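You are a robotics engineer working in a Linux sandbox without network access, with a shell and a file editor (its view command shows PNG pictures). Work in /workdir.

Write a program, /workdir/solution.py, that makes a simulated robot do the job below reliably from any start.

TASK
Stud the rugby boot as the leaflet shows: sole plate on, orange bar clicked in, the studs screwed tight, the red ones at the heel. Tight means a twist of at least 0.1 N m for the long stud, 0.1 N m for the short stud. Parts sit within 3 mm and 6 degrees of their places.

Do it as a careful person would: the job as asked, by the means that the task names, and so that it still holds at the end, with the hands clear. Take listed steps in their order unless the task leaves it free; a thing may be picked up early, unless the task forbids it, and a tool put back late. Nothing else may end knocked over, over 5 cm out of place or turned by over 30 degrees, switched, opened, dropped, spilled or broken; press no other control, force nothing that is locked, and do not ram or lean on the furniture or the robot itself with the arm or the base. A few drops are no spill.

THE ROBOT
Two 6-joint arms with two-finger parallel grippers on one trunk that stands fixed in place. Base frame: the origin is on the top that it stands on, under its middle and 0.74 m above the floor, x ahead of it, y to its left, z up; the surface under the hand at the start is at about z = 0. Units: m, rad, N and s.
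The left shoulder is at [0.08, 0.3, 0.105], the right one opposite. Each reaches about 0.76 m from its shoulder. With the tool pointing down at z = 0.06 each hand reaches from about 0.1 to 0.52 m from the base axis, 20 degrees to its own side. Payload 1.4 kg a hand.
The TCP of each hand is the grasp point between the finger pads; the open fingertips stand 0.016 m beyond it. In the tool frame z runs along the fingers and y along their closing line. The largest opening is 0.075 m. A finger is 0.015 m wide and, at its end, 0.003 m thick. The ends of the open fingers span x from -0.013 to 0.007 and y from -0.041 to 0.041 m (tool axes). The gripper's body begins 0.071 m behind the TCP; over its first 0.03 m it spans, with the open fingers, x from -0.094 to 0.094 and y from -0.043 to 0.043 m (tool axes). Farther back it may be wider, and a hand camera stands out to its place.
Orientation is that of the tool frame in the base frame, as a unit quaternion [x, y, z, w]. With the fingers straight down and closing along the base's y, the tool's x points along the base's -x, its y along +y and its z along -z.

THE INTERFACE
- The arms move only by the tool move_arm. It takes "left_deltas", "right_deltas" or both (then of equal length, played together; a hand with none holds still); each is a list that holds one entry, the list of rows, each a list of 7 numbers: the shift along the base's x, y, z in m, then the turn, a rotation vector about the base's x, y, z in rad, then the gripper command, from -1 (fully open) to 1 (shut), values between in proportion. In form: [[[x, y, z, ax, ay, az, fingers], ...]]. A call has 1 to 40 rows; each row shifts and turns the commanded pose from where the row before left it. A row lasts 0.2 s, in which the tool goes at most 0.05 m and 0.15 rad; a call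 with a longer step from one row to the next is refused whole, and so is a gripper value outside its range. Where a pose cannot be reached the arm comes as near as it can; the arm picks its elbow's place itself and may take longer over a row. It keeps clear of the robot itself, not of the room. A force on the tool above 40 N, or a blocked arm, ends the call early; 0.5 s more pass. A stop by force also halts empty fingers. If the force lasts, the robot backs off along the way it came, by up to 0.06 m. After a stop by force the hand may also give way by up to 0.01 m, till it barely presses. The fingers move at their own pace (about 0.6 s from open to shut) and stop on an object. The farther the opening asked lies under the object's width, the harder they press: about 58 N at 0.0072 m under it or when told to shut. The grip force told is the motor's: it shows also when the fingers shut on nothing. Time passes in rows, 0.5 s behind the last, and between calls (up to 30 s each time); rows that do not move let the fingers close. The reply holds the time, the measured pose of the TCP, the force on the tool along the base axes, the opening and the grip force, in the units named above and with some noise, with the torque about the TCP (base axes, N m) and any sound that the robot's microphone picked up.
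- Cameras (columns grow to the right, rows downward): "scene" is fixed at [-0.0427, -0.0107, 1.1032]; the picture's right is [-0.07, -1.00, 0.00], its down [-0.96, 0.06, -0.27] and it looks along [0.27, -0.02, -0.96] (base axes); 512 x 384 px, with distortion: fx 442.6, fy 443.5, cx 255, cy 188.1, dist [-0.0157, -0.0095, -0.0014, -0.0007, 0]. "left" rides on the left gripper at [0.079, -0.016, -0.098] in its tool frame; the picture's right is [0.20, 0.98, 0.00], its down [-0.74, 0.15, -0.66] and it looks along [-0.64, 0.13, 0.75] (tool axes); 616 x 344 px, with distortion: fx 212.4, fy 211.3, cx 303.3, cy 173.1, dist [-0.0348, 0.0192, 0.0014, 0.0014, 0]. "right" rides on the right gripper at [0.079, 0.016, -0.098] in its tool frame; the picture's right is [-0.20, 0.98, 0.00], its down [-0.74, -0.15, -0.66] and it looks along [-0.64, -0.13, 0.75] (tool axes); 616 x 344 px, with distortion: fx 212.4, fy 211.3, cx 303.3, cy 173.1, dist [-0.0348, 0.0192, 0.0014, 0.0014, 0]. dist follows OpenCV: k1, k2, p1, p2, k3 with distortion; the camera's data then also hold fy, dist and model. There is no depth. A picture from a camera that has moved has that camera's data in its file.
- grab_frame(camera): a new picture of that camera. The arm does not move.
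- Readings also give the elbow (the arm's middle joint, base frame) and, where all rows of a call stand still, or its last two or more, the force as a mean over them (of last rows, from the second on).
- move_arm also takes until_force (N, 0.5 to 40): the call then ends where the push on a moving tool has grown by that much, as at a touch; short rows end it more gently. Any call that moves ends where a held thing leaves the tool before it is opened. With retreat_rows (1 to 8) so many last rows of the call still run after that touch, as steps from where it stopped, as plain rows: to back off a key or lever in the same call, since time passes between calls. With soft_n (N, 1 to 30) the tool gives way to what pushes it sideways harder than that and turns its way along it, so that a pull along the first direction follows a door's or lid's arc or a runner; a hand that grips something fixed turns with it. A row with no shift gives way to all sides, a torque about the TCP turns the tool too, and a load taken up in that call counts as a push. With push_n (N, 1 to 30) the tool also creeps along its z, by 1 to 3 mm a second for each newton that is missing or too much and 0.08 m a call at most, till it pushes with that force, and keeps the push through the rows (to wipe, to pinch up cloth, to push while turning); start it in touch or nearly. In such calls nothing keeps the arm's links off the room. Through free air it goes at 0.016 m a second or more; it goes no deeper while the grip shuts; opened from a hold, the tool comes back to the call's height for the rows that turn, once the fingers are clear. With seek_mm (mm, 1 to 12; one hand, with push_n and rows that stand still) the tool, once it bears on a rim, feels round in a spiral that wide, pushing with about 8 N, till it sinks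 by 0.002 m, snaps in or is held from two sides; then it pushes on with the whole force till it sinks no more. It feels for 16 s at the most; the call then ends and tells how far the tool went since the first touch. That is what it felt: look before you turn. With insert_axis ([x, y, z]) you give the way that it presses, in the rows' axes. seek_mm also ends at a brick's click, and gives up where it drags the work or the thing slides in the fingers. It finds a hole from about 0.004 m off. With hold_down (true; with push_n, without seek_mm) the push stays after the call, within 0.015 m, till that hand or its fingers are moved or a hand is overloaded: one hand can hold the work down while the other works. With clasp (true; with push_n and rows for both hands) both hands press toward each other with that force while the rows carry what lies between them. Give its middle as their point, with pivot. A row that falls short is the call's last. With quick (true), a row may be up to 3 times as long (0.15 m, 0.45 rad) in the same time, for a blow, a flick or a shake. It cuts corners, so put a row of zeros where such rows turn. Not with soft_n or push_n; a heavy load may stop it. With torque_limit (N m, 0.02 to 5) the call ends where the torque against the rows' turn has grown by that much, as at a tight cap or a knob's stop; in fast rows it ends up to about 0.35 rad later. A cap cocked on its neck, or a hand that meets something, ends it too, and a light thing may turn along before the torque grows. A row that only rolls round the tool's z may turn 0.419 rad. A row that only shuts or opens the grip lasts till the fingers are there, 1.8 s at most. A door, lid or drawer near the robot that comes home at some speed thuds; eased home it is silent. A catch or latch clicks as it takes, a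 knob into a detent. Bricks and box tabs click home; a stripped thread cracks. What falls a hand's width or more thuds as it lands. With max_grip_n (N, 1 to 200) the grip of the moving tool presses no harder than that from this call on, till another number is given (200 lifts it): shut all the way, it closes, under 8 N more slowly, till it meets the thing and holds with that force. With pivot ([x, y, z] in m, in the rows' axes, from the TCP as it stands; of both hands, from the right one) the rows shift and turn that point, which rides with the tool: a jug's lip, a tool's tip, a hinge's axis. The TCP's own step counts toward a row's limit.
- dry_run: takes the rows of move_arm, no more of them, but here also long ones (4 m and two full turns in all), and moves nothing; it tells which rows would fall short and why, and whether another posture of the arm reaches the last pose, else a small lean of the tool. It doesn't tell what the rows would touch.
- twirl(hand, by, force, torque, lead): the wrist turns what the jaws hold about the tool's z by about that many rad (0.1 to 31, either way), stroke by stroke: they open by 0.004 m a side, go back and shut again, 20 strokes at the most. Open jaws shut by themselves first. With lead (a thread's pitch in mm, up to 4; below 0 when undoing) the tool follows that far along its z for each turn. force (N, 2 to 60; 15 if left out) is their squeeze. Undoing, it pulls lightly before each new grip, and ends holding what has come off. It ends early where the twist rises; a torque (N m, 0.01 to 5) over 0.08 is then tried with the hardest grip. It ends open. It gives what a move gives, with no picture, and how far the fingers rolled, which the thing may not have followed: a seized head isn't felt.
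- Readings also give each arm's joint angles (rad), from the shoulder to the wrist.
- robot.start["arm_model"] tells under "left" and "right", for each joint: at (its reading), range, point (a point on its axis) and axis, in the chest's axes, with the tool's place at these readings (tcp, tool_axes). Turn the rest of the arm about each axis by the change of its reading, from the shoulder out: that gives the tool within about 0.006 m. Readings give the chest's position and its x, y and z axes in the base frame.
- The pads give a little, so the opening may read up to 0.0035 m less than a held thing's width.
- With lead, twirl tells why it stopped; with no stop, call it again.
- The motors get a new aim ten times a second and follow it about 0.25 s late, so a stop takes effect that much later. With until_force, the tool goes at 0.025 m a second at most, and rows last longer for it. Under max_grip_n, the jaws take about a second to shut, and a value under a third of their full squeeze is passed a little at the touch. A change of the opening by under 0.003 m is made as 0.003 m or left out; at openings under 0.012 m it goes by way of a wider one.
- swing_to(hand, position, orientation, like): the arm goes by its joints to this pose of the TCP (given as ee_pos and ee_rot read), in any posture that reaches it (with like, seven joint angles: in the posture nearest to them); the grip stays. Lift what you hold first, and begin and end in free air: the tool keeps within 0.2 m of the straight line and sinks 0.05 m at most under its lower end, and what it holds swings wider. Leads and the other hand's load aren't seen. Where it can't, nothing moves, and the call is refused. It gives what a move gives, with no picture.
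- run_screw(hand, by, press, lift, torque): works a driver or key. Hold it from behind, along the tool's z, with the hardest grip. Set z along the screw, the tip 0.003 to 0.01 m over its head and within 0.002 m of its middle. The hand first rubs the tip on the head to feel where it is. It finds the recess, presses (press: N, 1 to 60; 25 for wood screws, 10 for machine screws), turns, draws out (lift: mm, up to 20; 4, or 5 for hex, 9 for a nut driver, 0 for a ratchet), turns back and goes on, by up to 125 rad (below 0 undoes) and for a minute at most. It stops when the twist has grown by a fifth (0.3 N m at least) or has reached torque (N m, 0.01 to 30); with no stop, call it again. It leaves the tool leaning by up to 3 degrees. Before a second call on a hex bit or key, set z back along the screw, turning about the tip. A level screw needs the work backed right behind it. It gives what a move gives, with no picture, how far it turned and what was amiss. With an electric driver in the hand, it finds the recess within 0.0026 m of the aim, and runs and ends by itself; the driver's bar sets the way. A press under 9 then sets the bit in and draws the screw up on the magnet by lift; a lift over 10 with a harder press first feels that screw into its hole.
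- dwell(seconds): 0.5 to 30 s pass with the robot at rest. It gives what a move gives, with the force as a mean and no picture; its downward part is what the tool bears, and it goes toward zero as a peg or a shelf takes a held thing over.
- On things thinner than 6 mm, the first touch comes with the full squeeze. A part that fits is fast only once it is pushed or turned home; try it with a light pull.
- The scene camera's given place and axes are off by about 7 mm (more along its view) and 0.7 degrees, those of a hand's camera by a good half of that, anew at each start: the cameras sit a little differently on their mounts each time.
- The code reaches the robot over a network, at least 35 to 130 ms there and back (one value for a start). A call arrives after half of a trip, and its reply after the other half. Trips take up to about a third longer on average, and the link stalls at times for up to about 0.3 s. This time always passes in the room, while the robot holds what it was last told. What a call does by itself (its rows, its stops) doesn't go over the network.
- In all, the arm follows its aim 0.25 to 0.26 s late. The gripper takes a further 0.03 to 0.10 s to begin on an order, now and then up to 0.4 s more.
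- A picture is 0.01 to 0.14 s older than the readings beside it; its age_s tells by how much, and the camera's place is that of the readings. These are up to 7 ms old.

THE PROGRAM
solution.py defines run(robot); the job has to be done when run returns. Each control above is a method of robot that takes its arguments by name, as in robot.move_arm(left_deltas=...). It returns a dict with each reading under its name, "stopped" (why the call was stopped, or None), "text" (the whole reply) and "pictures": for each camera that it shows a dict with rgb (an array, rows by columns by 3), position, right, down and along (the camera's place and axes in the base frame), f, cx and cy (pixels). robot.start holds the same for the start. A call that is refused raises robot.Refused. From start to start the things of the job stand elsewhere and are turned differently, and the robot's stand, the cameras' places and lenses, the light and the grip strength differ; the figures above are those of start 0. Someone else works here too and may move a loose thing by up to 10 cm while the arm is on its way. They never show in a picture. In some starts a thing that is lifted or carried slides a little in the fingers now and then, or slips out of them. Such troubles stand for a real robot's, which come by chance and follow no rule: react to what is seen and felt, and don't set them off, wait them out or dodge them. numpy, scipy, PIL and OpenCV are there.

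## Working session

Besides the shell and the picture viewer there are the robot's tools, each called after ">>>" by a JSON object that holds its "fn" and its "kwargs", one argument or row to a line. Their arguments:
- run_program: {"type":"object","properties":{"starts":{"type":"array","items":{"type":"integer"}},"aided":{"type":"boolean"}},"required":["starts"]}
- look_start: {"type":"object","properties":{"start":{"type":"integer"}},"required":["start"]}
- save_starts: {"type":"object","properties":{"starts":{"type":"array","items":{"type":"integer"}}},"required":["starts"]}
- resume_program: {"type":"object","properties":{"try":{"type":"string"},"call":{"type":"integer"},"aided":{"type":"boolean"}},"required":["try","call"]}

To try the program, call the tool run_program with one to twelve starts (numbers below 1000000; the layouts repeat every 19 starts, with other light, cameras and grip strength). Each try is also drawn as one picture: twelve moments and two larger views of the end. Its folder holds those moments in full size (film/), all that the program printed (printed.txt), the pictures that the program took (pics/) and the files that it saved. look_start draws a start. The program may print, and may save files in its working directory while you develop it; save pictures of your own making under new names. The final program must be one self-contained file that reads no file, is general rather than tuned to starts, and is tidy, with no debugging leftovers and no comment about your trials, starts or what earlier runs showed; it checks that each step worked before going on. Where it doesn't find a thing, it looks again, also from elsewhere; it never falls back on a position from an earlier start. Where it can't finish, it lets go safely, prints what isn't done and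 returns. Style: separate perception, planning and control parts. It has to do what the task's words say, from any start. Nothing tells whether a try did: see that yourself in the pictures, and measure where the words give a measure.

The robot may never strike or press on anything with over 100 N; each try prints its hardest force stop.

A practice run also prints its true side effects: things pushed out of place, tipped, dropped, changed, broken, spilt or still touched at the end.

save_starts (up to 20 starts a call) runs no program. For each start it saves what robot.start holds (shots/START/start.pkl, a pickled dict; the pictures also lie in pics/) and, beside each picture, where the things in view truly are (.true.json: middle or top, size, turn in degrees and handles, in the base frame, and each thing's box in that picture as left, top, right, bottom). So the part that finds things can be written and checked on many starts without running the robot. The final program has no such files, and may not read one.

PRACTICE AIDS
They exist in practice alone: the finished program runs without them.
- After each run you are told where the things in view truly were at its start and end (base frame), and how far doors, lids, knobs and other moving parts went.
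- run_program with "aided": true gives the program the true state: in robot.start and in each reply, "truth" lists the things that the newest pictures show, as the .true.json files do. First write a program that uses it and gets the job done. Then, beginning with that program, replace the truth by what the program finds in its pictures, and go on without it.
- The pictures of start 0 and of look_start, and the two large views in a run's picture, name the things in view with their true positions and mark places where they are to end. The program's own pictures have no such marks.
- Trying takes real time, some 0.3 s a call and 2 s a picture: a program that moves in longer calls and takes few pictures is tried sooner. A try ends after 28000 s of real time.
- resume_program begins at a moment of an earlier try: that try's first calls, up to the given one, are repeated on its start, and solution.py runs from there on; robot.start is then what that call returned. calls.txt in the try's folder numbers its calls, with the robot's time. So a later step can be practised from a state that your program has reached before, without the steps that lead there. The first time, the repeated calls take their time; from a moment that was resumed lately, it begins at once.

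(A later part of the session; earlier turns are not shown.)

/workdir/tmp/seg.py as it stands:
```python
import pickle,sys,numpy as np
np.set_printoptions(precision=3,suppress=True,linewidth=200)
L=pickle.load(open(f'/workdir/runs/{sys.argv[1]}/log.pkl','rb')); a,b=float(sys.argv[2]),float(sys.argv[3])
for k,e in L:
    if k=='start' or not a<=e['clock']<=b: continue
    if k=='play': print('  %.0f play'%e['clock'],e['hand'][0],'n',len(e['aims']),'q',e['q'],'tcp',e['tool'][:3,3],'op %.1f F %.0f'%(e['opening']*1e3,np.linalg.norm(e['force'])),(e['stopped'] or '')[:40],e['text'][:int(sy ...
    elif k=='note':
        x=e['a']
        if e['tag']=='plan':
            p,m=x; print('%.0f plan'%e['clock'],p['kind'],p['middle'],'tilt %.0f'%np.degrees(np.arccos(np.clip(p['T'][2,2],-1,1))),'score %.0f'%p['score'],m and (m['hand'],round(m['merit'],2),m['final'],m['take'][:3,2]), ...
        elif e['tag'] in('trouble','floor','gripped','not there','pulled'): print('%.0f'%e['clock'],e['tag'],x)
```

>>> {"fn": "run_program", "kwargs": {
  "starts": [209,210,212,213,214,215,216,217,219,222,225,226],
  "aided": true
}}

```text
start 209: the program ran to its end; ended at 2547 s after 932 calls; force stops 0; side effects: none; picture: runs/063_start209/film.png
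truly, at the start (base frame, m): sole plate middle [0.509, 0.336, 0.015], turned -9.0 degrees; torsion bar middle [0.256, 0.108, 0.007], turned 61.0 degrees; long stud middle [0.43, -0.173, 0.009], turned 2.0 degrees; long stud middle [0.293, -0.332, 0.022], turned -90.0 degrees; short stud middle [0.152, -0.091, 0.009], turned -133.0 degrees; short stud middle [0.154, -0.168, 0.009], turned -71.0 degrees; short stud middle [0.428, -0.287, 0.009], turned 61.0 degrees; short stud middle [0.482, -0.372, 0.009], turned -43.0 degrees; stud holder middle [0.32, -0.28, 0.008], turned -90.0 degrees; sole plate rest middle [0.51, 0.34, 0.006], turned -9.0 degrees; leaflet middle [0.616, -0.069, 0.133], turned -104.0 degrees
truly, at the end (base frame, m): sole plate middle [0.366, 0.0, 0.14], turned -90.0 degrees; torsion bar middle [0.369, 0.037, 0.145], turned 90.0 degrees; long stud middle [0.391, 0.105, 0.15], turned 179.0 degrees; long stud middle [0.348, 0.105, 0.15], turned 45.0 degrees; short stud middle [0.388, -0.097, 0.148], turned -164.0 degrees; short stud middle [0.338, -0.097, 0.148], turned -156.0 degrees; short stud middle [0.397, -0.037, 0.148], turned -154.0 degrees; short stud middle [0.337, -0.037, 0.148], turned -126.0 degrees; stud holder middle [0.319, -0.281, 0.008], turned -91.0 degrees; sole plate rest middle [0.51, 0.34, 0.006], turned -9.0 degrees
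The boot is studded.

start 210: the program ran to its end; ended at 2634 s after 952 calls; force stops 0; side effects: none; picture: runs/063_start210/film.png
truly, at the start (base frame, m): sole plate middle [0.278, 0.266, 0.015], turned -19.0 degrees; torsion bar middle [0.206, 0.14, 0.007], turned 169.0 degrees; long stud middle [0.354, -0.204, 0.022], turned -77.0 degrees; short stud middle [0.114, -0.123, 0.009], turned 41.0 degrees; short stud middle [0.199, -0.309, 0.009], turned 114.0 degrees; short stud middle [0.365, -0.255, 0.02], turned -77.0 degrees; short stud middle [0.397, -0.384, 0.009], turned -26.0 degrees; stud holder middle [0.339, -0.261, 0.008], turned -77.0 degrees; sole plate rest middle [0.279, 0.269, 0.006], turned -19.0 degrees; leaflet middle [0.631, 0.027, 0.133], turned -78.0 degrees
truly, at the end (base frame, m): sole plate middle [0.366, 0.0, 0.14], turned -90.0 degrees; torsion bar middle [0.369, 0.037, 0.145], turned 91.0 degrees; long stud middle [0.348, 0.105, 0.15], turned -86.0 degrees; long stud middle [0.391, 0.105, 0.15], turned -140.0 degrees; short stud middle [0.337, -0.037, 0.148], turned -108.0 degrees; short stud middle [0.338, -0.097, 0.148], turned -156.0 degrees; short stud middle [0.397, -0.037, 0.148], turned -43.0 degrees; short stud middle [0.388, -0.097, 0.148], turned -166.0 degrees; stud holder middle [0.339, -0.262, 0.008], turned -77.0 degrees; sole plate rest middle [0.279, 0.269, 0.006], turned -19.0 degrees
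The boot is studded.

start 212: the program ran to its end; ended at 2556 s after 902 calls; force stops 0; side effects: none; picture: runs/063_start212/film.png
truly, at the start (base frame, m): sole plate middle [0.325, 0.363, 0.015], turned -4.0 degrees; torsion bar middle [0.275, 0.244, 0.007], turned 114.0 degrees; long stud middle [0.41, -0.227, 0.022], turned -98.0 degrees; long stud middle [0.223, -0.198, 0.009], turned 78.0 degrees; short stud middle [0.117, 0.033, 0.009], turned -153.0 degrees; short stud middle [0.224, -0.136, 0.009], turned -124.0 degrees; short stud middle [0.402, -0.279, 0.02], turned -98.0 degrees; short stud middle [0.394, -0.33, 0.02], turned -98.0 degrees; stud holder middle [0.375, -0.275, 0.008], turned -98.0 degrees; sole plate rest middle [0.325, 0.366, 0.006], turned -4.0 degrees; leaflet middle [0.674, 0.044, 0.133], turned -93.0 degrees
truly, at the end (base frame, m): sole plate middle [0.367, 0.05, 0.14], turned -90.0 degrees; torsion bar middle [0.369, 0.087, 0.145], turned 91.0 degrees; long stud middle [0.391, 0.155, 0.15], turned -25.0 degrees; short stud middle [0.397, 0.013, 0.148], turned 177.0 degrees; short stud middle [0.388, -0.047, 0.148], turned 136.0 degrees; short stud middle [0.337, 0.013, 0.148], turned 22.0 degrees; short stud middle [0.338, -0.047, 0.148], turned 14.0 degrees; sole plate rest middle [0.325, 0.366, 0.006], turned -4.0 degrees; stud holder middle [0.373, -0.276, 0.008], turned -99.0 degrees
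The boot is studded.

start 213: the program ran to its end; ended at 2439 s after 868 calls; force stops 0; side effects: none; picture: runs/063_start213/film.png
truly, at the start (base frame, m): sole plate middle [0.294, 0.353, 0.015], turned 16.0 degrees; long stud middle [0.347, -0.228, 0.022], turned -90.0 degrees; long stud middle [0.41, -0.414, 0.009], turned 54.0 degrees; short stud middle [0.25, -0.149, 0.009], turned 37.0 degrees; short stud middle [0.14, -0.212, 0.009], turned 21.0 degrees; short stud middle [0.456, -0.229, 0.009], turned 16.0 degrees; short stud middle [0.459, -0.348, 0.009], turned -174.0 degrees; stud holder middle [0.32, -0.28, 0.008], turned -90.0 degrees; sole plate rest middle [0.293, 0.357, 0.006], turned 16.0 degrees; leaflet middle [0.619, -0.067, 0.133], turned -82.0 degrees
truly, at the end (base frame, m): sole plate middle [0.366, 0.0, 0.14], turned -90.0 degrees; torsion bar middle [0.369, 0.037, 0.145], turned -90.0 degrees; long stud middle [0.348, 0.105, 0.15], turned -42.0 degrees; long stud middle [0.391, 0.105, 0.15], turned -113.0 degrees; short stud middle [0.337, -0.037, 0.148], turned -152.0 degrees; short stud middle [0.388, -0.097, 0.148], turned -171.0 degrees; short stud middle [0.338, -0.097, 0.148], turned 87.0 degrees; short stud middle [0.397, -0.037, 0.148], turned -159.0 degrees; sole plate rest middle [0.293, 0.357, 0.006], turned 16.0 degrees; stud holder middle [0.32, -0.28, 0.008], turned -90.0 degrees
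The boot is studded.

start 214: the program ran to its end; ended at 939 s after 325 calls; force stops 0; side effects: none; picture: runs/063_start214/film.png
truly, at the start (base frame, m): sole plate middle [0.411, 0.406, 0.015], turned -26.0 degrees; torsion bar middle [0.279, 0.244, 0.007], turned -178.0 degrees; long stud middle [0.343, -0.141, 0.009], turned 94.0 degrees; long stud middle [0.13, -0.232, 0.009], turned 115.0 degrees; short stud middle [0.206, -0.162, 0.02], turned -116.0 degrees; short stud middle [0.183, -0.208, 0.02], turned -116.0 degrees; short stud middle [0.394, -0.296, 0.009], turned 180.0 degrees; short stud middle [0.439, -0.31, 0.009], turned 39.0 degrees; sole plate rest middle [0.413, 0.41, 0.006], turned -26.0 degrees; stud holder middle [0.207, -0.22, 0.008], turned -116.0 degrees; leaflet middle [0.555, -0.02, 0.133], turned -101.0 degrees
truly, at the end (base frame, m): sole plate middle [0.317, 0.05, 0.14], turned -90.0 degrees; torsion bar middle [0.319, 0.087, 0.145], turned -89.0 degrees; long stud middle [0.342, 0.155, 0.15], turned -177.0 degrees; long stud middle [0.12, -0.252, 0.009], turned 19.0 degrees; short stud middle [0.207, -0.162, 0.02], turned -115.0 degrees; short stud middle [0.184, -0.209, 0.02], turned -115.0 degrees; short stud middle [0.394, -0.296, 0.009], turned 180.0 degrees; short stud middle [0.439, -0.31, 0.009], turned 39.0 degrees; sole plate rest middle [0.413, 0.41, 0.006], turned -26.0 degrees; stud holder middle [0.209, -0.221, 0.008], turned -115.0 degrees
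Stopped: there is no way to grip the red stud. Not done: screw a red stud tight in hole 2; screw a grey stud tight in hole 3; screw a grey stud tight in hole 4; screw a grey stud tight in hole 5; screw a grey stud tight in hole 6

start 215: the program ran to its end; ended at 2670 s after 963 calls; force stops 0; side effects: none; picture: runs/063_start215/film.png
truly, at the start (base frame, m): sole plate middle [0.347, 0.271, 0.015], turned 0.0 degrees; long stud middle [0.347, -0.228, 0.022], turned -90.0 degrees; long stud middle [0.146, -0.289, 0.009], turned -117.0 degrees; short stud middle [0.248, -0.106, 0.009], turned -77.0 degrees; short stud middle [0.157, -0.342, 0.009], turned -36.0 degrees; short stud middle [0.439, -0.242, 0.009], turned 122.0 degrees; short stud middle [0.473, -0.424, 0.009], turned -108.0 degrees; sole plate rest middle [0.347, 0.274, 0.006], turned 0.0 degrees; stud holder middle [0.32, -0.28, 0.008], turned -90.0 degrees; leaflet middle [0.717, -0.013, 0.133], turned -84.0 degrees
truly, at the end (base frame, m): sole plate middle [0.367, 0.0, 0.14], turned -90.0 degrees; torsion bar middle [0.369, 0.037, 0.145], turned -90.0 degrees; long stud middle [0.349, 0.105, 0.15], turned -148.0 degrees; long stud middle [0.391, 0.105, 0.15], turned -180.0 degrees; short stud middle [0.397, -0.037, 0.148], turned -146.0 degrees; short stud middle [0.388, -0.097, 0.148], turned -172.0 degrees; short stud middle [0.337, -0.037, 0.148], turned -162.0 degrees; short stud middle [0.338, -0.097, 0.148], turned -158.0 degrees; stud holder middle [0.319, -0.28, 0.008], turned -90.0 degrees; sole plate rest middle [0.347, 0.274, 0.006], turned 0.0 degrees
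The boot is studded.

start 216: the program ran to its end; ended at 2480 s after 894 calls; force stops 0; side effects: none; picture: runs/063_start216/film.png
truly, at the start (base frame, m): sole plate middle [0.512, 0.452, 0.015], turned -15.0 degrees; torsion bar middle [0.382, 0.372, 0.007], turned 158.0 degrees; long stud middle [0.226, 0.018, 0.022], turned -135.0 degrees; long stud middle [0.168, -0.101, 0.009], turned 126.0 degrees; short stud middle [0.221, 0.143, 0.009], turned 73.0 degrees; short stud middle [0.167, 0.106, 0.009], turned -176.0 degrees; short stud middle [0.259, -0.049, 0.009], turned -148.0 degrees; short stud middle [0.156, -0.221, 0.009], turned -43.0 degrees; sole plate rest middle [0.513, 0.456, 0.006], turned -15.0 degrees; leaflet middle [0.551, -0.039, 0.133], turned -138.0 degrees; stud holder middle [0.169, 0.0, 0.008], turned -135.0 degrees
truly, at the end (base frame, m): sole plate middle [0.4, 0.165, 0.14], turned -135.0 degrees; torsion bar middle [0.428, 0.19, 0.145], turned -135.0 degrees; long stud middle [0.493, 0.222, 0.15], turned -138.0 degrees; long stud middle [0.462, 0.252, 0.15], turned -151.0 degrees; short stud middle [0.312, 0.117, 0.148], turned 175.0 degrees; short stud middle [0.396, 0.117, 0.148], turned 168.0 degrees; short stud middle [0.354, 0.16, 0.148], turned 175.0 degrees; short stud middle [0.348, 0.082, 0.148], turned 176.0 degrees; sole plate rest middle [0.513, 0.456, 0.006], turned -15.0 degrees
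The boot is studded.

start 217: the program ran to its end; ended at 2408 s after 857 calls; force stops 0; side effects: none; picture: runs/063_start217/film.png
truly, at the start (base frame, m): sole plate middle [0.298, 0.267, 0.015], turned 1.0 degrees; torsion bar middle [0.218, 0.02, 0.007], turned 64.0 degrees; long stud middle [0.35, -0.223, 0.009], turned -33.0 degrees; long stud middle [0.241, -0.47, 0.009], turned 0.0 degrees; short stud middle [0.185, -0.107, 0.009], turned -77.0 degrees; short stud middle [0.221, -0.182, 0.009], turned -65.0 degrees; short stud middle [0.427, -0.338, 0.009], turned -63.0 degrees; short stud middle [0.315, -0.465, 0.009], turned 19.0 degrees; stud holder middle [0.27, -0.33, 0.008], turned -90.0 degrees; sole plate rest middle [0.298, 0.27, 0.006], turned 1.0 degrees; leaflet middle [0.55, -0.066, 0.133], turned -111.0 degrees
truly, at the end (base frame, m): sole plate middle [0.317, -0.05, 0.14], turned -90.0 degrees; torsion bar middle [0.319, -0.013, 0.145], turned 90.0 degrees; long stud middle [0.341, 0.055, 0.15], turned -121.0 degrees; long stud middle [0.298, 0.055, 0.15], turned -127.0 degrees; short stud middle [0.288, -0.147, 0.148], turned 150.0 degrees; short stud middle [0.287, -0.087, 0.148], turned -150.0 degrees; short stud middle [0.347, -0.087, 0.148], turned 170.0 degrees; short stud middle [0.338, -0.147, 0.148], turned -158.0 degrees; stud holder middle [0.27, -0.33, 0.008], turned -90.0 degrees; sole plate rest middle [0.298, 0.27, 0.006], turned 1.0 degrees
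The boot is studded.

start 219: the program ran to its end; ended at 2431 s after 887 calls; force stops 0; side effects: none; picture: runs/063_start219/film.png
truly, at the start (base frame, m): sole plate middle [0.418, 0.365, 0.015], turned 28.0 degrees; long stud middle [0.252, -0.069, 0.009], turned 122.0 degrees; long stud middle [0.415, -0.436, 0.009], turned 85.0 degrees; short stud middle [0.2, -0.111, 0.009], turned -66.0 degrees; short stud middle [0.156, -0.198, 0.009], turned -120.0 degrees; short stud middle [0.347, -0.28, 0.02], turned -90.0 degrees; short stud middle [0.494, -0.345, 0.009], turned 71.0 degrees; sole plate rest middle [0.417, 0.368, 0.006], turned 28.0 degrees; stud holder middle [0.32, -0.28, 0.008], turned -90.0 degrees; leaflet middle [0.651, -0.037, 0.133], turned -78.0 degrees
truly, at the end (base frame, m): sole plate middle [0.366, 0.0, 0.14], turned -90.0 degrees; torsion bar middle [0.369, 0.037, 0.145], turned -89.0 degrees; long stud middle [0.391, 0.105, 0.15], turned -159.0 degrees; long stud middle [0.348, 0.105, 0.15], turned -114.0 degrees; short stud middle [0.397, -0.037, 0.148], turned -158.0 degrees; short stud middle [0.338, -0.097, 0.148], turned -126.0 degrees; short stud middle [0.388, -0.097, 0.148], turned 15.0 degrees; short stud middle [0.337, -0.037, 0.148], turned -152.0 degrees; stud holder middle [0.32, -0.28, 0.008], turned -90.0 degrees; sole plate rest middle [0.417, 0.368, 0.006], turned 28.0 degrees
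The boot is studded.

start 222: the program ran to its end; ended at 2516 s after 878 calls; force stops 0; side effects: none; picture: runs/063_start222/film.png
truly, at the start (base frame, m): sole plate middle [0.471, 0.344, 0.015], turned 13.0 degrees; torsion bar middle [0.429, 0.222, 0.007], turned 162.0 degrees; long stud middle [0.421, -0.171, 0.009], turned 179.0 degrees; long stud middle [0.21, -0.265, 0.009], turned 72.0 degrees; short stud middle [0.248, -0.104, 0.009], turned -170.0 degrees; short stud middle [0.13, -0.151, 0.009], turned 109.0 degrees; short stud middle [0.409, -0.274, 0.009], turned 143.0 degrees; short stud middle [0.413, -0.381, 0.009], turned -174.0 degrees; stud holder middle [0.32, -0.28, 0.008], turned -90.0 degrees; sole plate rest middle [0.471, 0.347, 0.006], turned 13.0 degrees; leaflet middle [0.602, -0.118, 0.133], turned -77.0 degrees
truly, at the end (base frame, m): sole plate middle [0.367, 0.0, 0.14], turned -90.0 degrees; torsion bar middle [0.369, 0.037, 0.145], turned 90.0 degrees; long stud middle [0.348, 0.105, 0.15], turned -138.0 degrees; long stud middle [0.391, 0.105, 0.15], turned 178.0 degrees; short stud middle [0.397, -0.037, 0.148], turned 174.0 degrees; short stud middle [0.338, -0.097, 0.148], turned -158.0 degrees; short stud middle [0.337, -0.037, 0.148], turned -155.0 degrees; short stud middle [0.388, -0.097, 0.148], turned -165.0 degrees; stud holder middle [0.32, -0.28, 0.008], turned -90.0 degrees; sole plate rest middle [0.471, 0.347, 0.006], turned 13.0 degrees
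The boot is studded.

start 225: the program ran to its end; ended at 2479 s after 898 calls; force stops 0; side effects: none; picture: runs/063_start225/film.png
truly, at the start (base frame, m): sole plate middle [0.389, 0.276, 0.015], turned -19.0 degrees; torsion bar middle [0.192, -0.034, 0.007], turned -91.0 degrees; long stud middle [0.461, -0.176, 0.009], turned 25.0 degrees; long stud middle [0.155, -0.373, 0.009], turned -63.0 degrees; short stud middle [0.191, -0.146, 0.009], turned 12.0 degrees; short stud middle [0.256, -0.294, 0.01], turned 124.0 degrees; short stud middle [0.524, -0.318, 0.009], turned -65.0 degrees; short stud middle [0.343, -0.457, 0.009], turned 55.0 degrees; sole plate rest middle [0.39, 0.279, 0.006], turned -19.0 degrees; stud holder middle [0.32, -0.33, 0.008], turned -90.0 degrees; leaflet middle [0.649, -0.064, 0.133], turned -97.0 degrees
truly, at the end (base frame, m): sole plate middle [0.366, -0.05, 0.14], turned -90.0 degrees; torsion bar middle [0.369, -0.013, 0.145], turned -90.0 degrees; long stud middle [0.391, 0.055, 0.15], turned 177.0 degrees; long stud middle [0.348, 0.055, 0.15], turned -154.0 degrees; short stud middle [0.337, -0.087, 0.148], turned -162.0 degrees; short stud middle [0.338, -0.147, 0.148], turned -174.0 degrees; short stud middle [0.397, -0.087, 0.148], turned -168.0 degrees; short stud middle [0.388, -0.147, 0.148], turned -139.0 degrees; stud holder middle [0.32, -0.33, 0.008], turned -90.0 degrees; sole plate rest middle [0.39, 0.279, 0.006], turned -19.0 degrees
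The boot is studded.

start 226: the program ran to its end; ended at 2694 s after 965 calls; force stops 0; side effects: none; picture: runs/063_start226/film.png
truly, at the start (base frame, m): sole plate middle [0.264, 0.414, 0.015], turned 14.0 degrees; torsion bar middle [0.076, 0.125, 0.007], turned -89.0 degrees; long stud middle [0.405, -0.099, 0.009], turned 89.0 degrees; long stud middle [0.13, -0.255, 0.009], turned -43.0 degrees; short stud middle [0.209, -0.097, 0.009], turned 50.0 degrees; short stud middle [0.309, -0.136, 0.009], turned -7.0 degrees; short stud middle [0.303, -0.272, 0.02], turned -90.0 degrees; short stud middle [0.303, -0.324, 0.02], turned -90.0 degrees; stud holder middle [0.275, -0.272, 0.008], turned -90.0 degrees; sole plate rest middle [0.263, 0.417, 0.006], turned 14.0 degrees; leaflet middle [0.604, 0.053, 0.133], turned -83.0 degrees
truly, at the end (base frame, m): sole plate middle [0.317, 0.05, 0.14], turned -90.0 degrees; torsion bar middle [0.319, 0.087, 0.145], turned -90.0 degrees; long stud middle [0.341, 0.155, 0.15], turned -173.0 degrees; long stud middle [0.298, 0.155, 0.15], turned 169.0 degrees; short stud middle [0.287, 0.013, 0.148], turned -121.0 degrees; short stud middle [0.347, 0.013, 0.148], turned -162.0 degrees; short stud middle [0.338, -0.047, 0.148], turned -98.0 degrees; short stud middle [0.288, -0.047, 0.148], turned -101.0 degrees; sole plate rest middle [0.263, 0.417, 0.006], turned 14.0 degrees; stud holder middle [0.274, -0.272, 0.008], turned -90.0 degrees
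The boot is studded.
```

```bash
cd /workdir; python tmp/tr.py 063 | cut -c1-520; python tmp/seg.py 063_start214 600 1000 | cut -c1-210 | head -90
```

```text
start209 P h P h OK| P P h OK| P h h !DROP s33 s32 P^(t0 e7) P P h OK| P P h h OK| P P h OK| P h !DROP s23 s27 P^(t0 e10) 

start210 P P h P h OK| P h OK| P h !DROP s45 s34 P^(t0 e4) P h h OK| P h OK| P P h OK| P P h !DROP s16 s30 P^(t0 e4) 

start212 P h P h OK| P h OK| P P h !DROP s0 s36 s38 P^(t0 e12) P P h OK| P h OK| P P h h !grey stud does not@1812 P h OK| P h !DROP s20 s23 P^(t0 e7) 

start213 P h P h OK| P h h OK| P h !DROP s50 s47 P^(t0 e10) P P h OK| nt P P h OK| P P h OK| ov P P h !DROP s20 s20 P^(t0 e4) 

start214 P h P P h OK| P P h OK| P !arm does not reach@600 P !fingers missed the@633 nt ov Pnone !e is no way to gri@704 Pnone !e is no way to gri@736 Pnone !e is no way to gri@762 Pnone !e is no way to gri@794 Pnone !e is no way to gri@825 Pnone !e is no way to gri@857 Pnone !e is no way to gri@884 Pnone !e is no way to gri@916 

start215 P h P h OK| P P h OK| P h !DROP s0 s55 s46 P^(t0 e7) P h OK| P P h h !grey stud does not@1480 P h OK| P P h OK| P h !DROP s22 s19 P^(t0 e2) 

start216 P P h P h OK| P P nt P h OK| ov P P P h !DROP s22 s33 P^(t0 e3) P P P h h OK| P h OK| P h OK| P h !DROP s20 s30 P^(t0 e4) 

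start217 P h P h OK| P P h OK| ov P h !DROP s0 s38 s38 P^(t0 e12) P h OK| P P h OK| P h OK| P P h !DROP s17 s19 P^(t0 e13) 

start219 P h P h OK| P h OK| P h h !DROP s49 s34 P^(t0 e8) !it slipped from the fi@621 s0 s39 s38 P^(t0 e8) P nt P P h OK| P P h OK| P h OK| ov P h !DROP s40 s34 P^(t0 e3) 

start222 P h P h OK| P P h OK| P P P h !DROP s0 s34 s35 P^(t0 e8) P h OK| P P h OK| P P P h OK| P h !DROP s29 s27 P^(t0 e6) 

start225 P h P h OK| P P h OK| P h !DROP s0 s38 s35 P^(t0 e9) P P h OK| P P h OK| P h OK| P P h !DROP s19 s30 P^(t0 e8) 

start226 P P h P P h OK| P P P h OK| P P h !DROP s0 s49 s49 P^(t0 e11) P P h OK| P P h OK| P h OK| P h !DROP s37 s42 P^(t0 e10) 

  601 play l n 4 q [-1.395  0.813  0.984  0.976  0.063  1.25 ] tcp [ 0.13  -0.231  0.051] op 39.9 F 7 the arm does not reach there 
601 trouble ['the arm does not reach there']
  602 play l n 0 q [-1.394  0.812  0.984  0.977  0.063  1.25 ] tcp [ 0.13  -0.231  0.051] op 51.9 F 1  
  604 play l n 4 q [-1.389  0.82   0.791  1.157  0.063  1.25 ] tcp [ 0.129 -0.229  0.096] op 51.9 F 13  
  613 play l n 36 q [ 0.698 -0.501  1.496  1.309  0.002  0.   ] tcp [0.229 0.435 0.323] op 51.9 F 6  
  617 play r n 14 q [ 0.41  -0.354  2.375  1.227  0.042 -0.398] tcp [ 0.153 -0.235  0.063] op 74.7 F 3  
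617 plan long [ 0.132 -0.23   0.008] tilt 101 score 40 ('right', np.float64(0.03), False, array([ 0.042, -0.293, -0.955])) [([0.13, -0.232, 0.009], 104)]
  620 play r n 0 q [ 0.414 -0.354  2.375  1.227  0.042 -0.398] tcp [ 0.152 -0.234  0.063] op 39.6 F 2  
  624 play r n 10 q [ 0.873 -0.339  2.377  1.333 -0.202 -0.733] tcp [ 0.123 -0.232  0.064] op 39.6 F 4  
  626 play r n 3 q [ 0.846 -0.302  2.487  1.182 -0.207 -0.744] tcp [ 0.125 -0.234  0.032] op 39.6 F 3  
  627 play r n 1 q [ 0.848 -0.257  2.452  1.157 -0.206 -0.744] tcp [ 0.134 -0.224  0.032] op 39.6 F 4  
  628 play r n 1 q [ 0.852 -0.236  2.452  1.169 -0.207 -0.744] tcp [ 0.131 -0.227  0.031] op 39.6 F 1  
  629 play r n 3 q [ 0.86  -0.279  2.505  1.14  -0.213 -0.756] tcp [ 0.126 -0.233  0.024] op 39.6 F 4  
  631 play r n 0 q [ 0.862 -0.293  2.496  1.192 -0.23  -0.749] tcp [ 0.124 -0.24   0.03 ] op 0.0 F 3 stopped in row 1 (right hand): the held  stopped in row 1 (right hand): the held thing left the tool;
631 gripped [0.0]
  632 play r n 0 q [ 0.86  -0.293  2.496  1.192 -0.23  -0.749] tcp [ 0.124 -0.24   0.03 ] op 39.9 F 1  
  634 play r n 4 q [ 0.85  -0.354  2.375  1.374 -0.23  -0.74 ] tcp [ 0.123 -0.242  0.069] op 39.9 F 4  
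634 trouble ['the fingers missed the red stud']
  635 play r n 0 q [ 0.848 -0.354  2.374  1.375 -0.23  -0.74 ] tcp [ 0.123 -0.242  0.069] op 51.9 F 4  
  636 play r n 4 q [ 0.84  -0.377  2.229  1.513 -0.23  -0.731] tcp [ 0.127 -0.238  0.107] op 51.9 F 4  
  640 play r n 15 q [-0.686 -0.499  1.499  1.295 -0.003 -0.012] tcp [ 0.229 -0.44   0.326] op 51.9 F 4  
  644 play r n 14 q [ 0.41  -0.365  2.384  1.229  0.04  -0.398] tcp [ 0.151 -0.236  0.063] op 75.0 F 3  
644 not there ['long', array([ 0.133, -0.232,  0.009])]
  649 play r n 14 q [-0.698 -0.513  1.508  1.295 -0.019 -0.005] tcp [ 0.223 -0.442  0.326] op 75.0 F 6  
  652 play l n 10 q [-0.361 -0.382  1.318  1.436 -0.014 -0.01 ] tcp [0.266 0.22  0.337] op 75.0 F 7  
  656 play l n 17 q [-0.224  0.049  1.066  1.511 -0.681  1.88 ] tcp [0.349 0.092 0.381] op 75.0 F 6  
  659 play l n 8 q [ 0.464 -0.178  1.272  1.461 -0.498  1.798] tcp [0.367 0.318 0.368] op 75.0 F 5  
  667 play l n 32 q [-0.562 -0.209  1.178  1.422  0.558 -1.829] tcp [0.36  0.258 0.414] op 75.0 F 4  
  672 play l n 21 q [ 0.689 -0.501  1.506  1.293  0.012  0.014] tcp [0.231 0.436 0.322] op 75.0 F 4  
  675 play r n 10 q [ 0.382 -0.4    1.326  1.443  0.023  0.019] tcp [ 0.256 -0.218  0.341] op 75.0 F 6  
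  679 play r n 17 q [ 0.229  0.001  1.14   1.459  0.684 -1.906] tcp [ 0.341 -0.093  0.381] op 75.0 F 8  
  682 play r n 8 q [-0.463 -0.19   1.314  1.431  0.508 -1.81 ] tcp [ 0.366 -0.323  0.364] op 75.0 F 6  
  690 play r n 33 q [ 0.581 -0.204  1.199  1.442 -0.586  1.799] tcp [ 0.354 -0.259  0.41 ] op 75.0 F 4  
  695 play r n 21 q [-0.7   -0.51   1.511  1.304 -0.002 -0.   ] tcp [ 0.223 -0.44   0.323] op 75.0 F 5  
  705 play l n 37 q [-1.154  0.806  1.     1.148 -0.583  1.881] tcp [ 0.158 -0.216  0.099] op 75.0 F 5  
705 plan long [ 0.123 -0.253  0.012] tilt 49 score 21 None [([0.12, -0.252, 0.009], 94)]
705 trouble ['there is no way to grip the red stud']
  716 play l n 0 q [-1.154  0.808  1.     1.148 -0.583  1.881] tcp [ 0.158 -0.216  0.097] op 75.0 F 4  
  718 play l n 5 q [-1.143  0.834  0.775  1.37  -0.583  1.88 ] tcp [ 0.158 -0.212  0.141] op 75.0 F 14  
  726 play l n 34 q [ 0.7   -0.498  1.508  1.281  0.009  0.012] tcp [0.232 0.439 0.323] op 75.0 F 4  
  736 play l n 38 q [-1.146  0.813  0.998  1.141 -0.595  1.895] tcp [ 0.162 -0.217  0.098] op 75.0 F 3  
736 plan long [ 0.123 -0.252  0.008] tilt 100 score 23 None [([0.12, -0.252, 0.009], 94)]
736 trouble ['there is no way to grip the red stud']
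  743 play l n 0 q [-1.147  0.814  0.999  1.141 -0.594  1.897] tcp [ 0.161 -0.217  0.097] op 75.0 F 3  
  745 play l n 5 q [-1.14   0.829  0.799  1.349 -0.595  1.881] tcp [ 0.159 -0.212  0.139] op 75.0 F 12  
  753 play l n 33 q [ 0.689 -0.497  1.504  1.279  0.007  0.017] tcp [0.235 0.437 0.324] op 75.0 F 6  
  762 play l n 37 q [-1.138  0.815  1.014  1.124 -0.602  1.888] tcp [ 0.165 -0.217  0.094] op 75.0 F 3  
762 plan long [ 0.123 -0.252  0.012] tilt 49 score 22 None [([0.12, -0.252, 0.009], 94)]
762 trouble ['there is no way to grip the red stud']
  774 play l n 0 q [-1.14   0.816  1.017  1.124 -0.601  1.888] tcp [ 0.164 -0.216  0.092] op 75.0 F 3  
  776 play l n 5 q [-1.13   0.84   0.82   1.325 -0.602  1.873] tcp [ 0.164 -0.213  0.13 ] op 75.0 F 13  
  784 play l n 34 q [ 0.684 -0.508  1.515  1.286  0.012  0.017] tcp [0.232 0.434 0.321] op 75.0 F 6  
  794 play l n 37 q [-1.142  0.825  0.982  1.141 -0.601  1.892] tcp [ 0.164 -0.219  0.097] op 75.0 F 4  
794 plan long [ 0.123 -0.252  0.012] tilt 49 score 21 None [([0.12, -0.252, 0.009], 94)]
794 trouble ['there is no way to grip the red stud']
  806 play l n 0 q [-1.143  0.827  0.984  1.14  -0.601  1.892] tcp [ 0.164 -0.219  0.095] op 75.0 F 2  
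  808 play l n 4 q [-1.127  0.858  0.754  1.36  -0.601  1.88 ] tcp [ 0.167 -0.216  0.138] op 75.0 F 12  
  816 play l n 35 q [ 0.68  -0.497  1.503  1.274  0.016  0.019] tcp [0.236 0.437 0.325] op 75.0 F 5  
  826 play l n 37 q [-1.143  0.819  1.     1.127 -0.606  1.895] tcp [ 0.163 -0.219  0.096] op 75.0 F 12  
826 plan long [ 0.123 -0.253  0.012] tilt 49 score 21 None [([0.12, -0.252, 0.009], 94)]
826 trouble ['there is no way to grip the red stud']
  837 play l n 0 q [-1.144  0.821  0.998  1.127 -0.605  1.895] tcp [ 0.163 -0.22   0.096] op 75.0 F 7  
  839 play l n 5 q [-1.129  0.821  0.829  1.311 -0.606  1.883] tcp [ 0.165 -0.214  0.137] op 75.0 F 13  
  848 play l n 35 q [ 0.698 -0.499  1.511  1.262  0.003  0.003] tcp [0.235 0.44  0.325] op 75.0 F 4  
  857 play l n 38 q [-1.143  0.824  0.976  1.131 -0.599  1.899] tcp [ 0.165 -0.223  0.099] op 75.0 F 2  
857 plan long [ 0.123 -0.252  0.008] tilt 100 score 22 None [([0.12, -0.252, 0.009], 94)]
857 trouble ['there is no way to grip the red stud']
  864 play l n 0 q [-1.145  0.826  0.977  1.129 -0.599  1.899] tcp [ 0.165 -0.223  0.098] op 75.0 F 2  
  866 play l n 5 q [-1.137  0.865  0.728  1.36  -0.599  1.881] tcp [ 0.164 -0.22   0.142] op 75.0 F 6  
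  875 play l n 34 q [ 0.693 -0.501  1.513  1.274  0.007  0.016] tcp [0.234 0.437 0.322] op 75.0 F 3  
  884 play l n 38 q [-1.137  0.81   0.997  1.112 -0.601  1.883] tcp [ 0.168 -0.221  0.101] op 75.0 F 4  
884 plan long [ 0.123 -0.252  0.012] tilt 49 score 26 None [([0.12, -0.252, 0.009], 94)]
884 trouble ['there is no way to grip the red stud']
  897 play l n 0 q [-1.138  0.812  0.998  1.112 -0.601  1.885] tcp [ 0.167 -0.221  0.1  ] op 75.0 F 5  
  898 play l n 4 q [-1.124  0.826  0.819  1.3   -0.601  1.869] tcp [ 0.169 -0.216  0.138] op 75.0 F 13  
  907 play l n 35 q [ 0.684 -0.492  1.506  1.278  0.005  0.021] tcp [0.237 0.436 0.323] op 75.0 F 6  
  916 play l n 37 q [-1.14   0.799  1.011  1.114 -0.599  1.89 ] tcp [ 0.166 -0.219  0.102] op 75.0 F 4  
916 plan long [ 0.122 -0.252  0.012] tilt 49 score 23 None [([0.12, -0.252, 0.009], 94)]
916 trouble ['there is no way to grip the red stud']
  928 play l n 0 q [-1.141  0.802  1.012  1.114 -0.597  1.89 ] tcp [ 0.165 -0.219  0.1  ] op 75.0 F 3  
  930 play l n 5 q [-1.126  0.827  0.808  1.325 -0.599  1.871] tcp [ 0.167 -0.214  0.139] op 75.0 F 12  
  939 play l n 35 q [ 0.703 -0.503  1.515  1.262 -0.007  0.01 ] tcp [0.235 0.439 0.324] op 75.0 F 5  
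```

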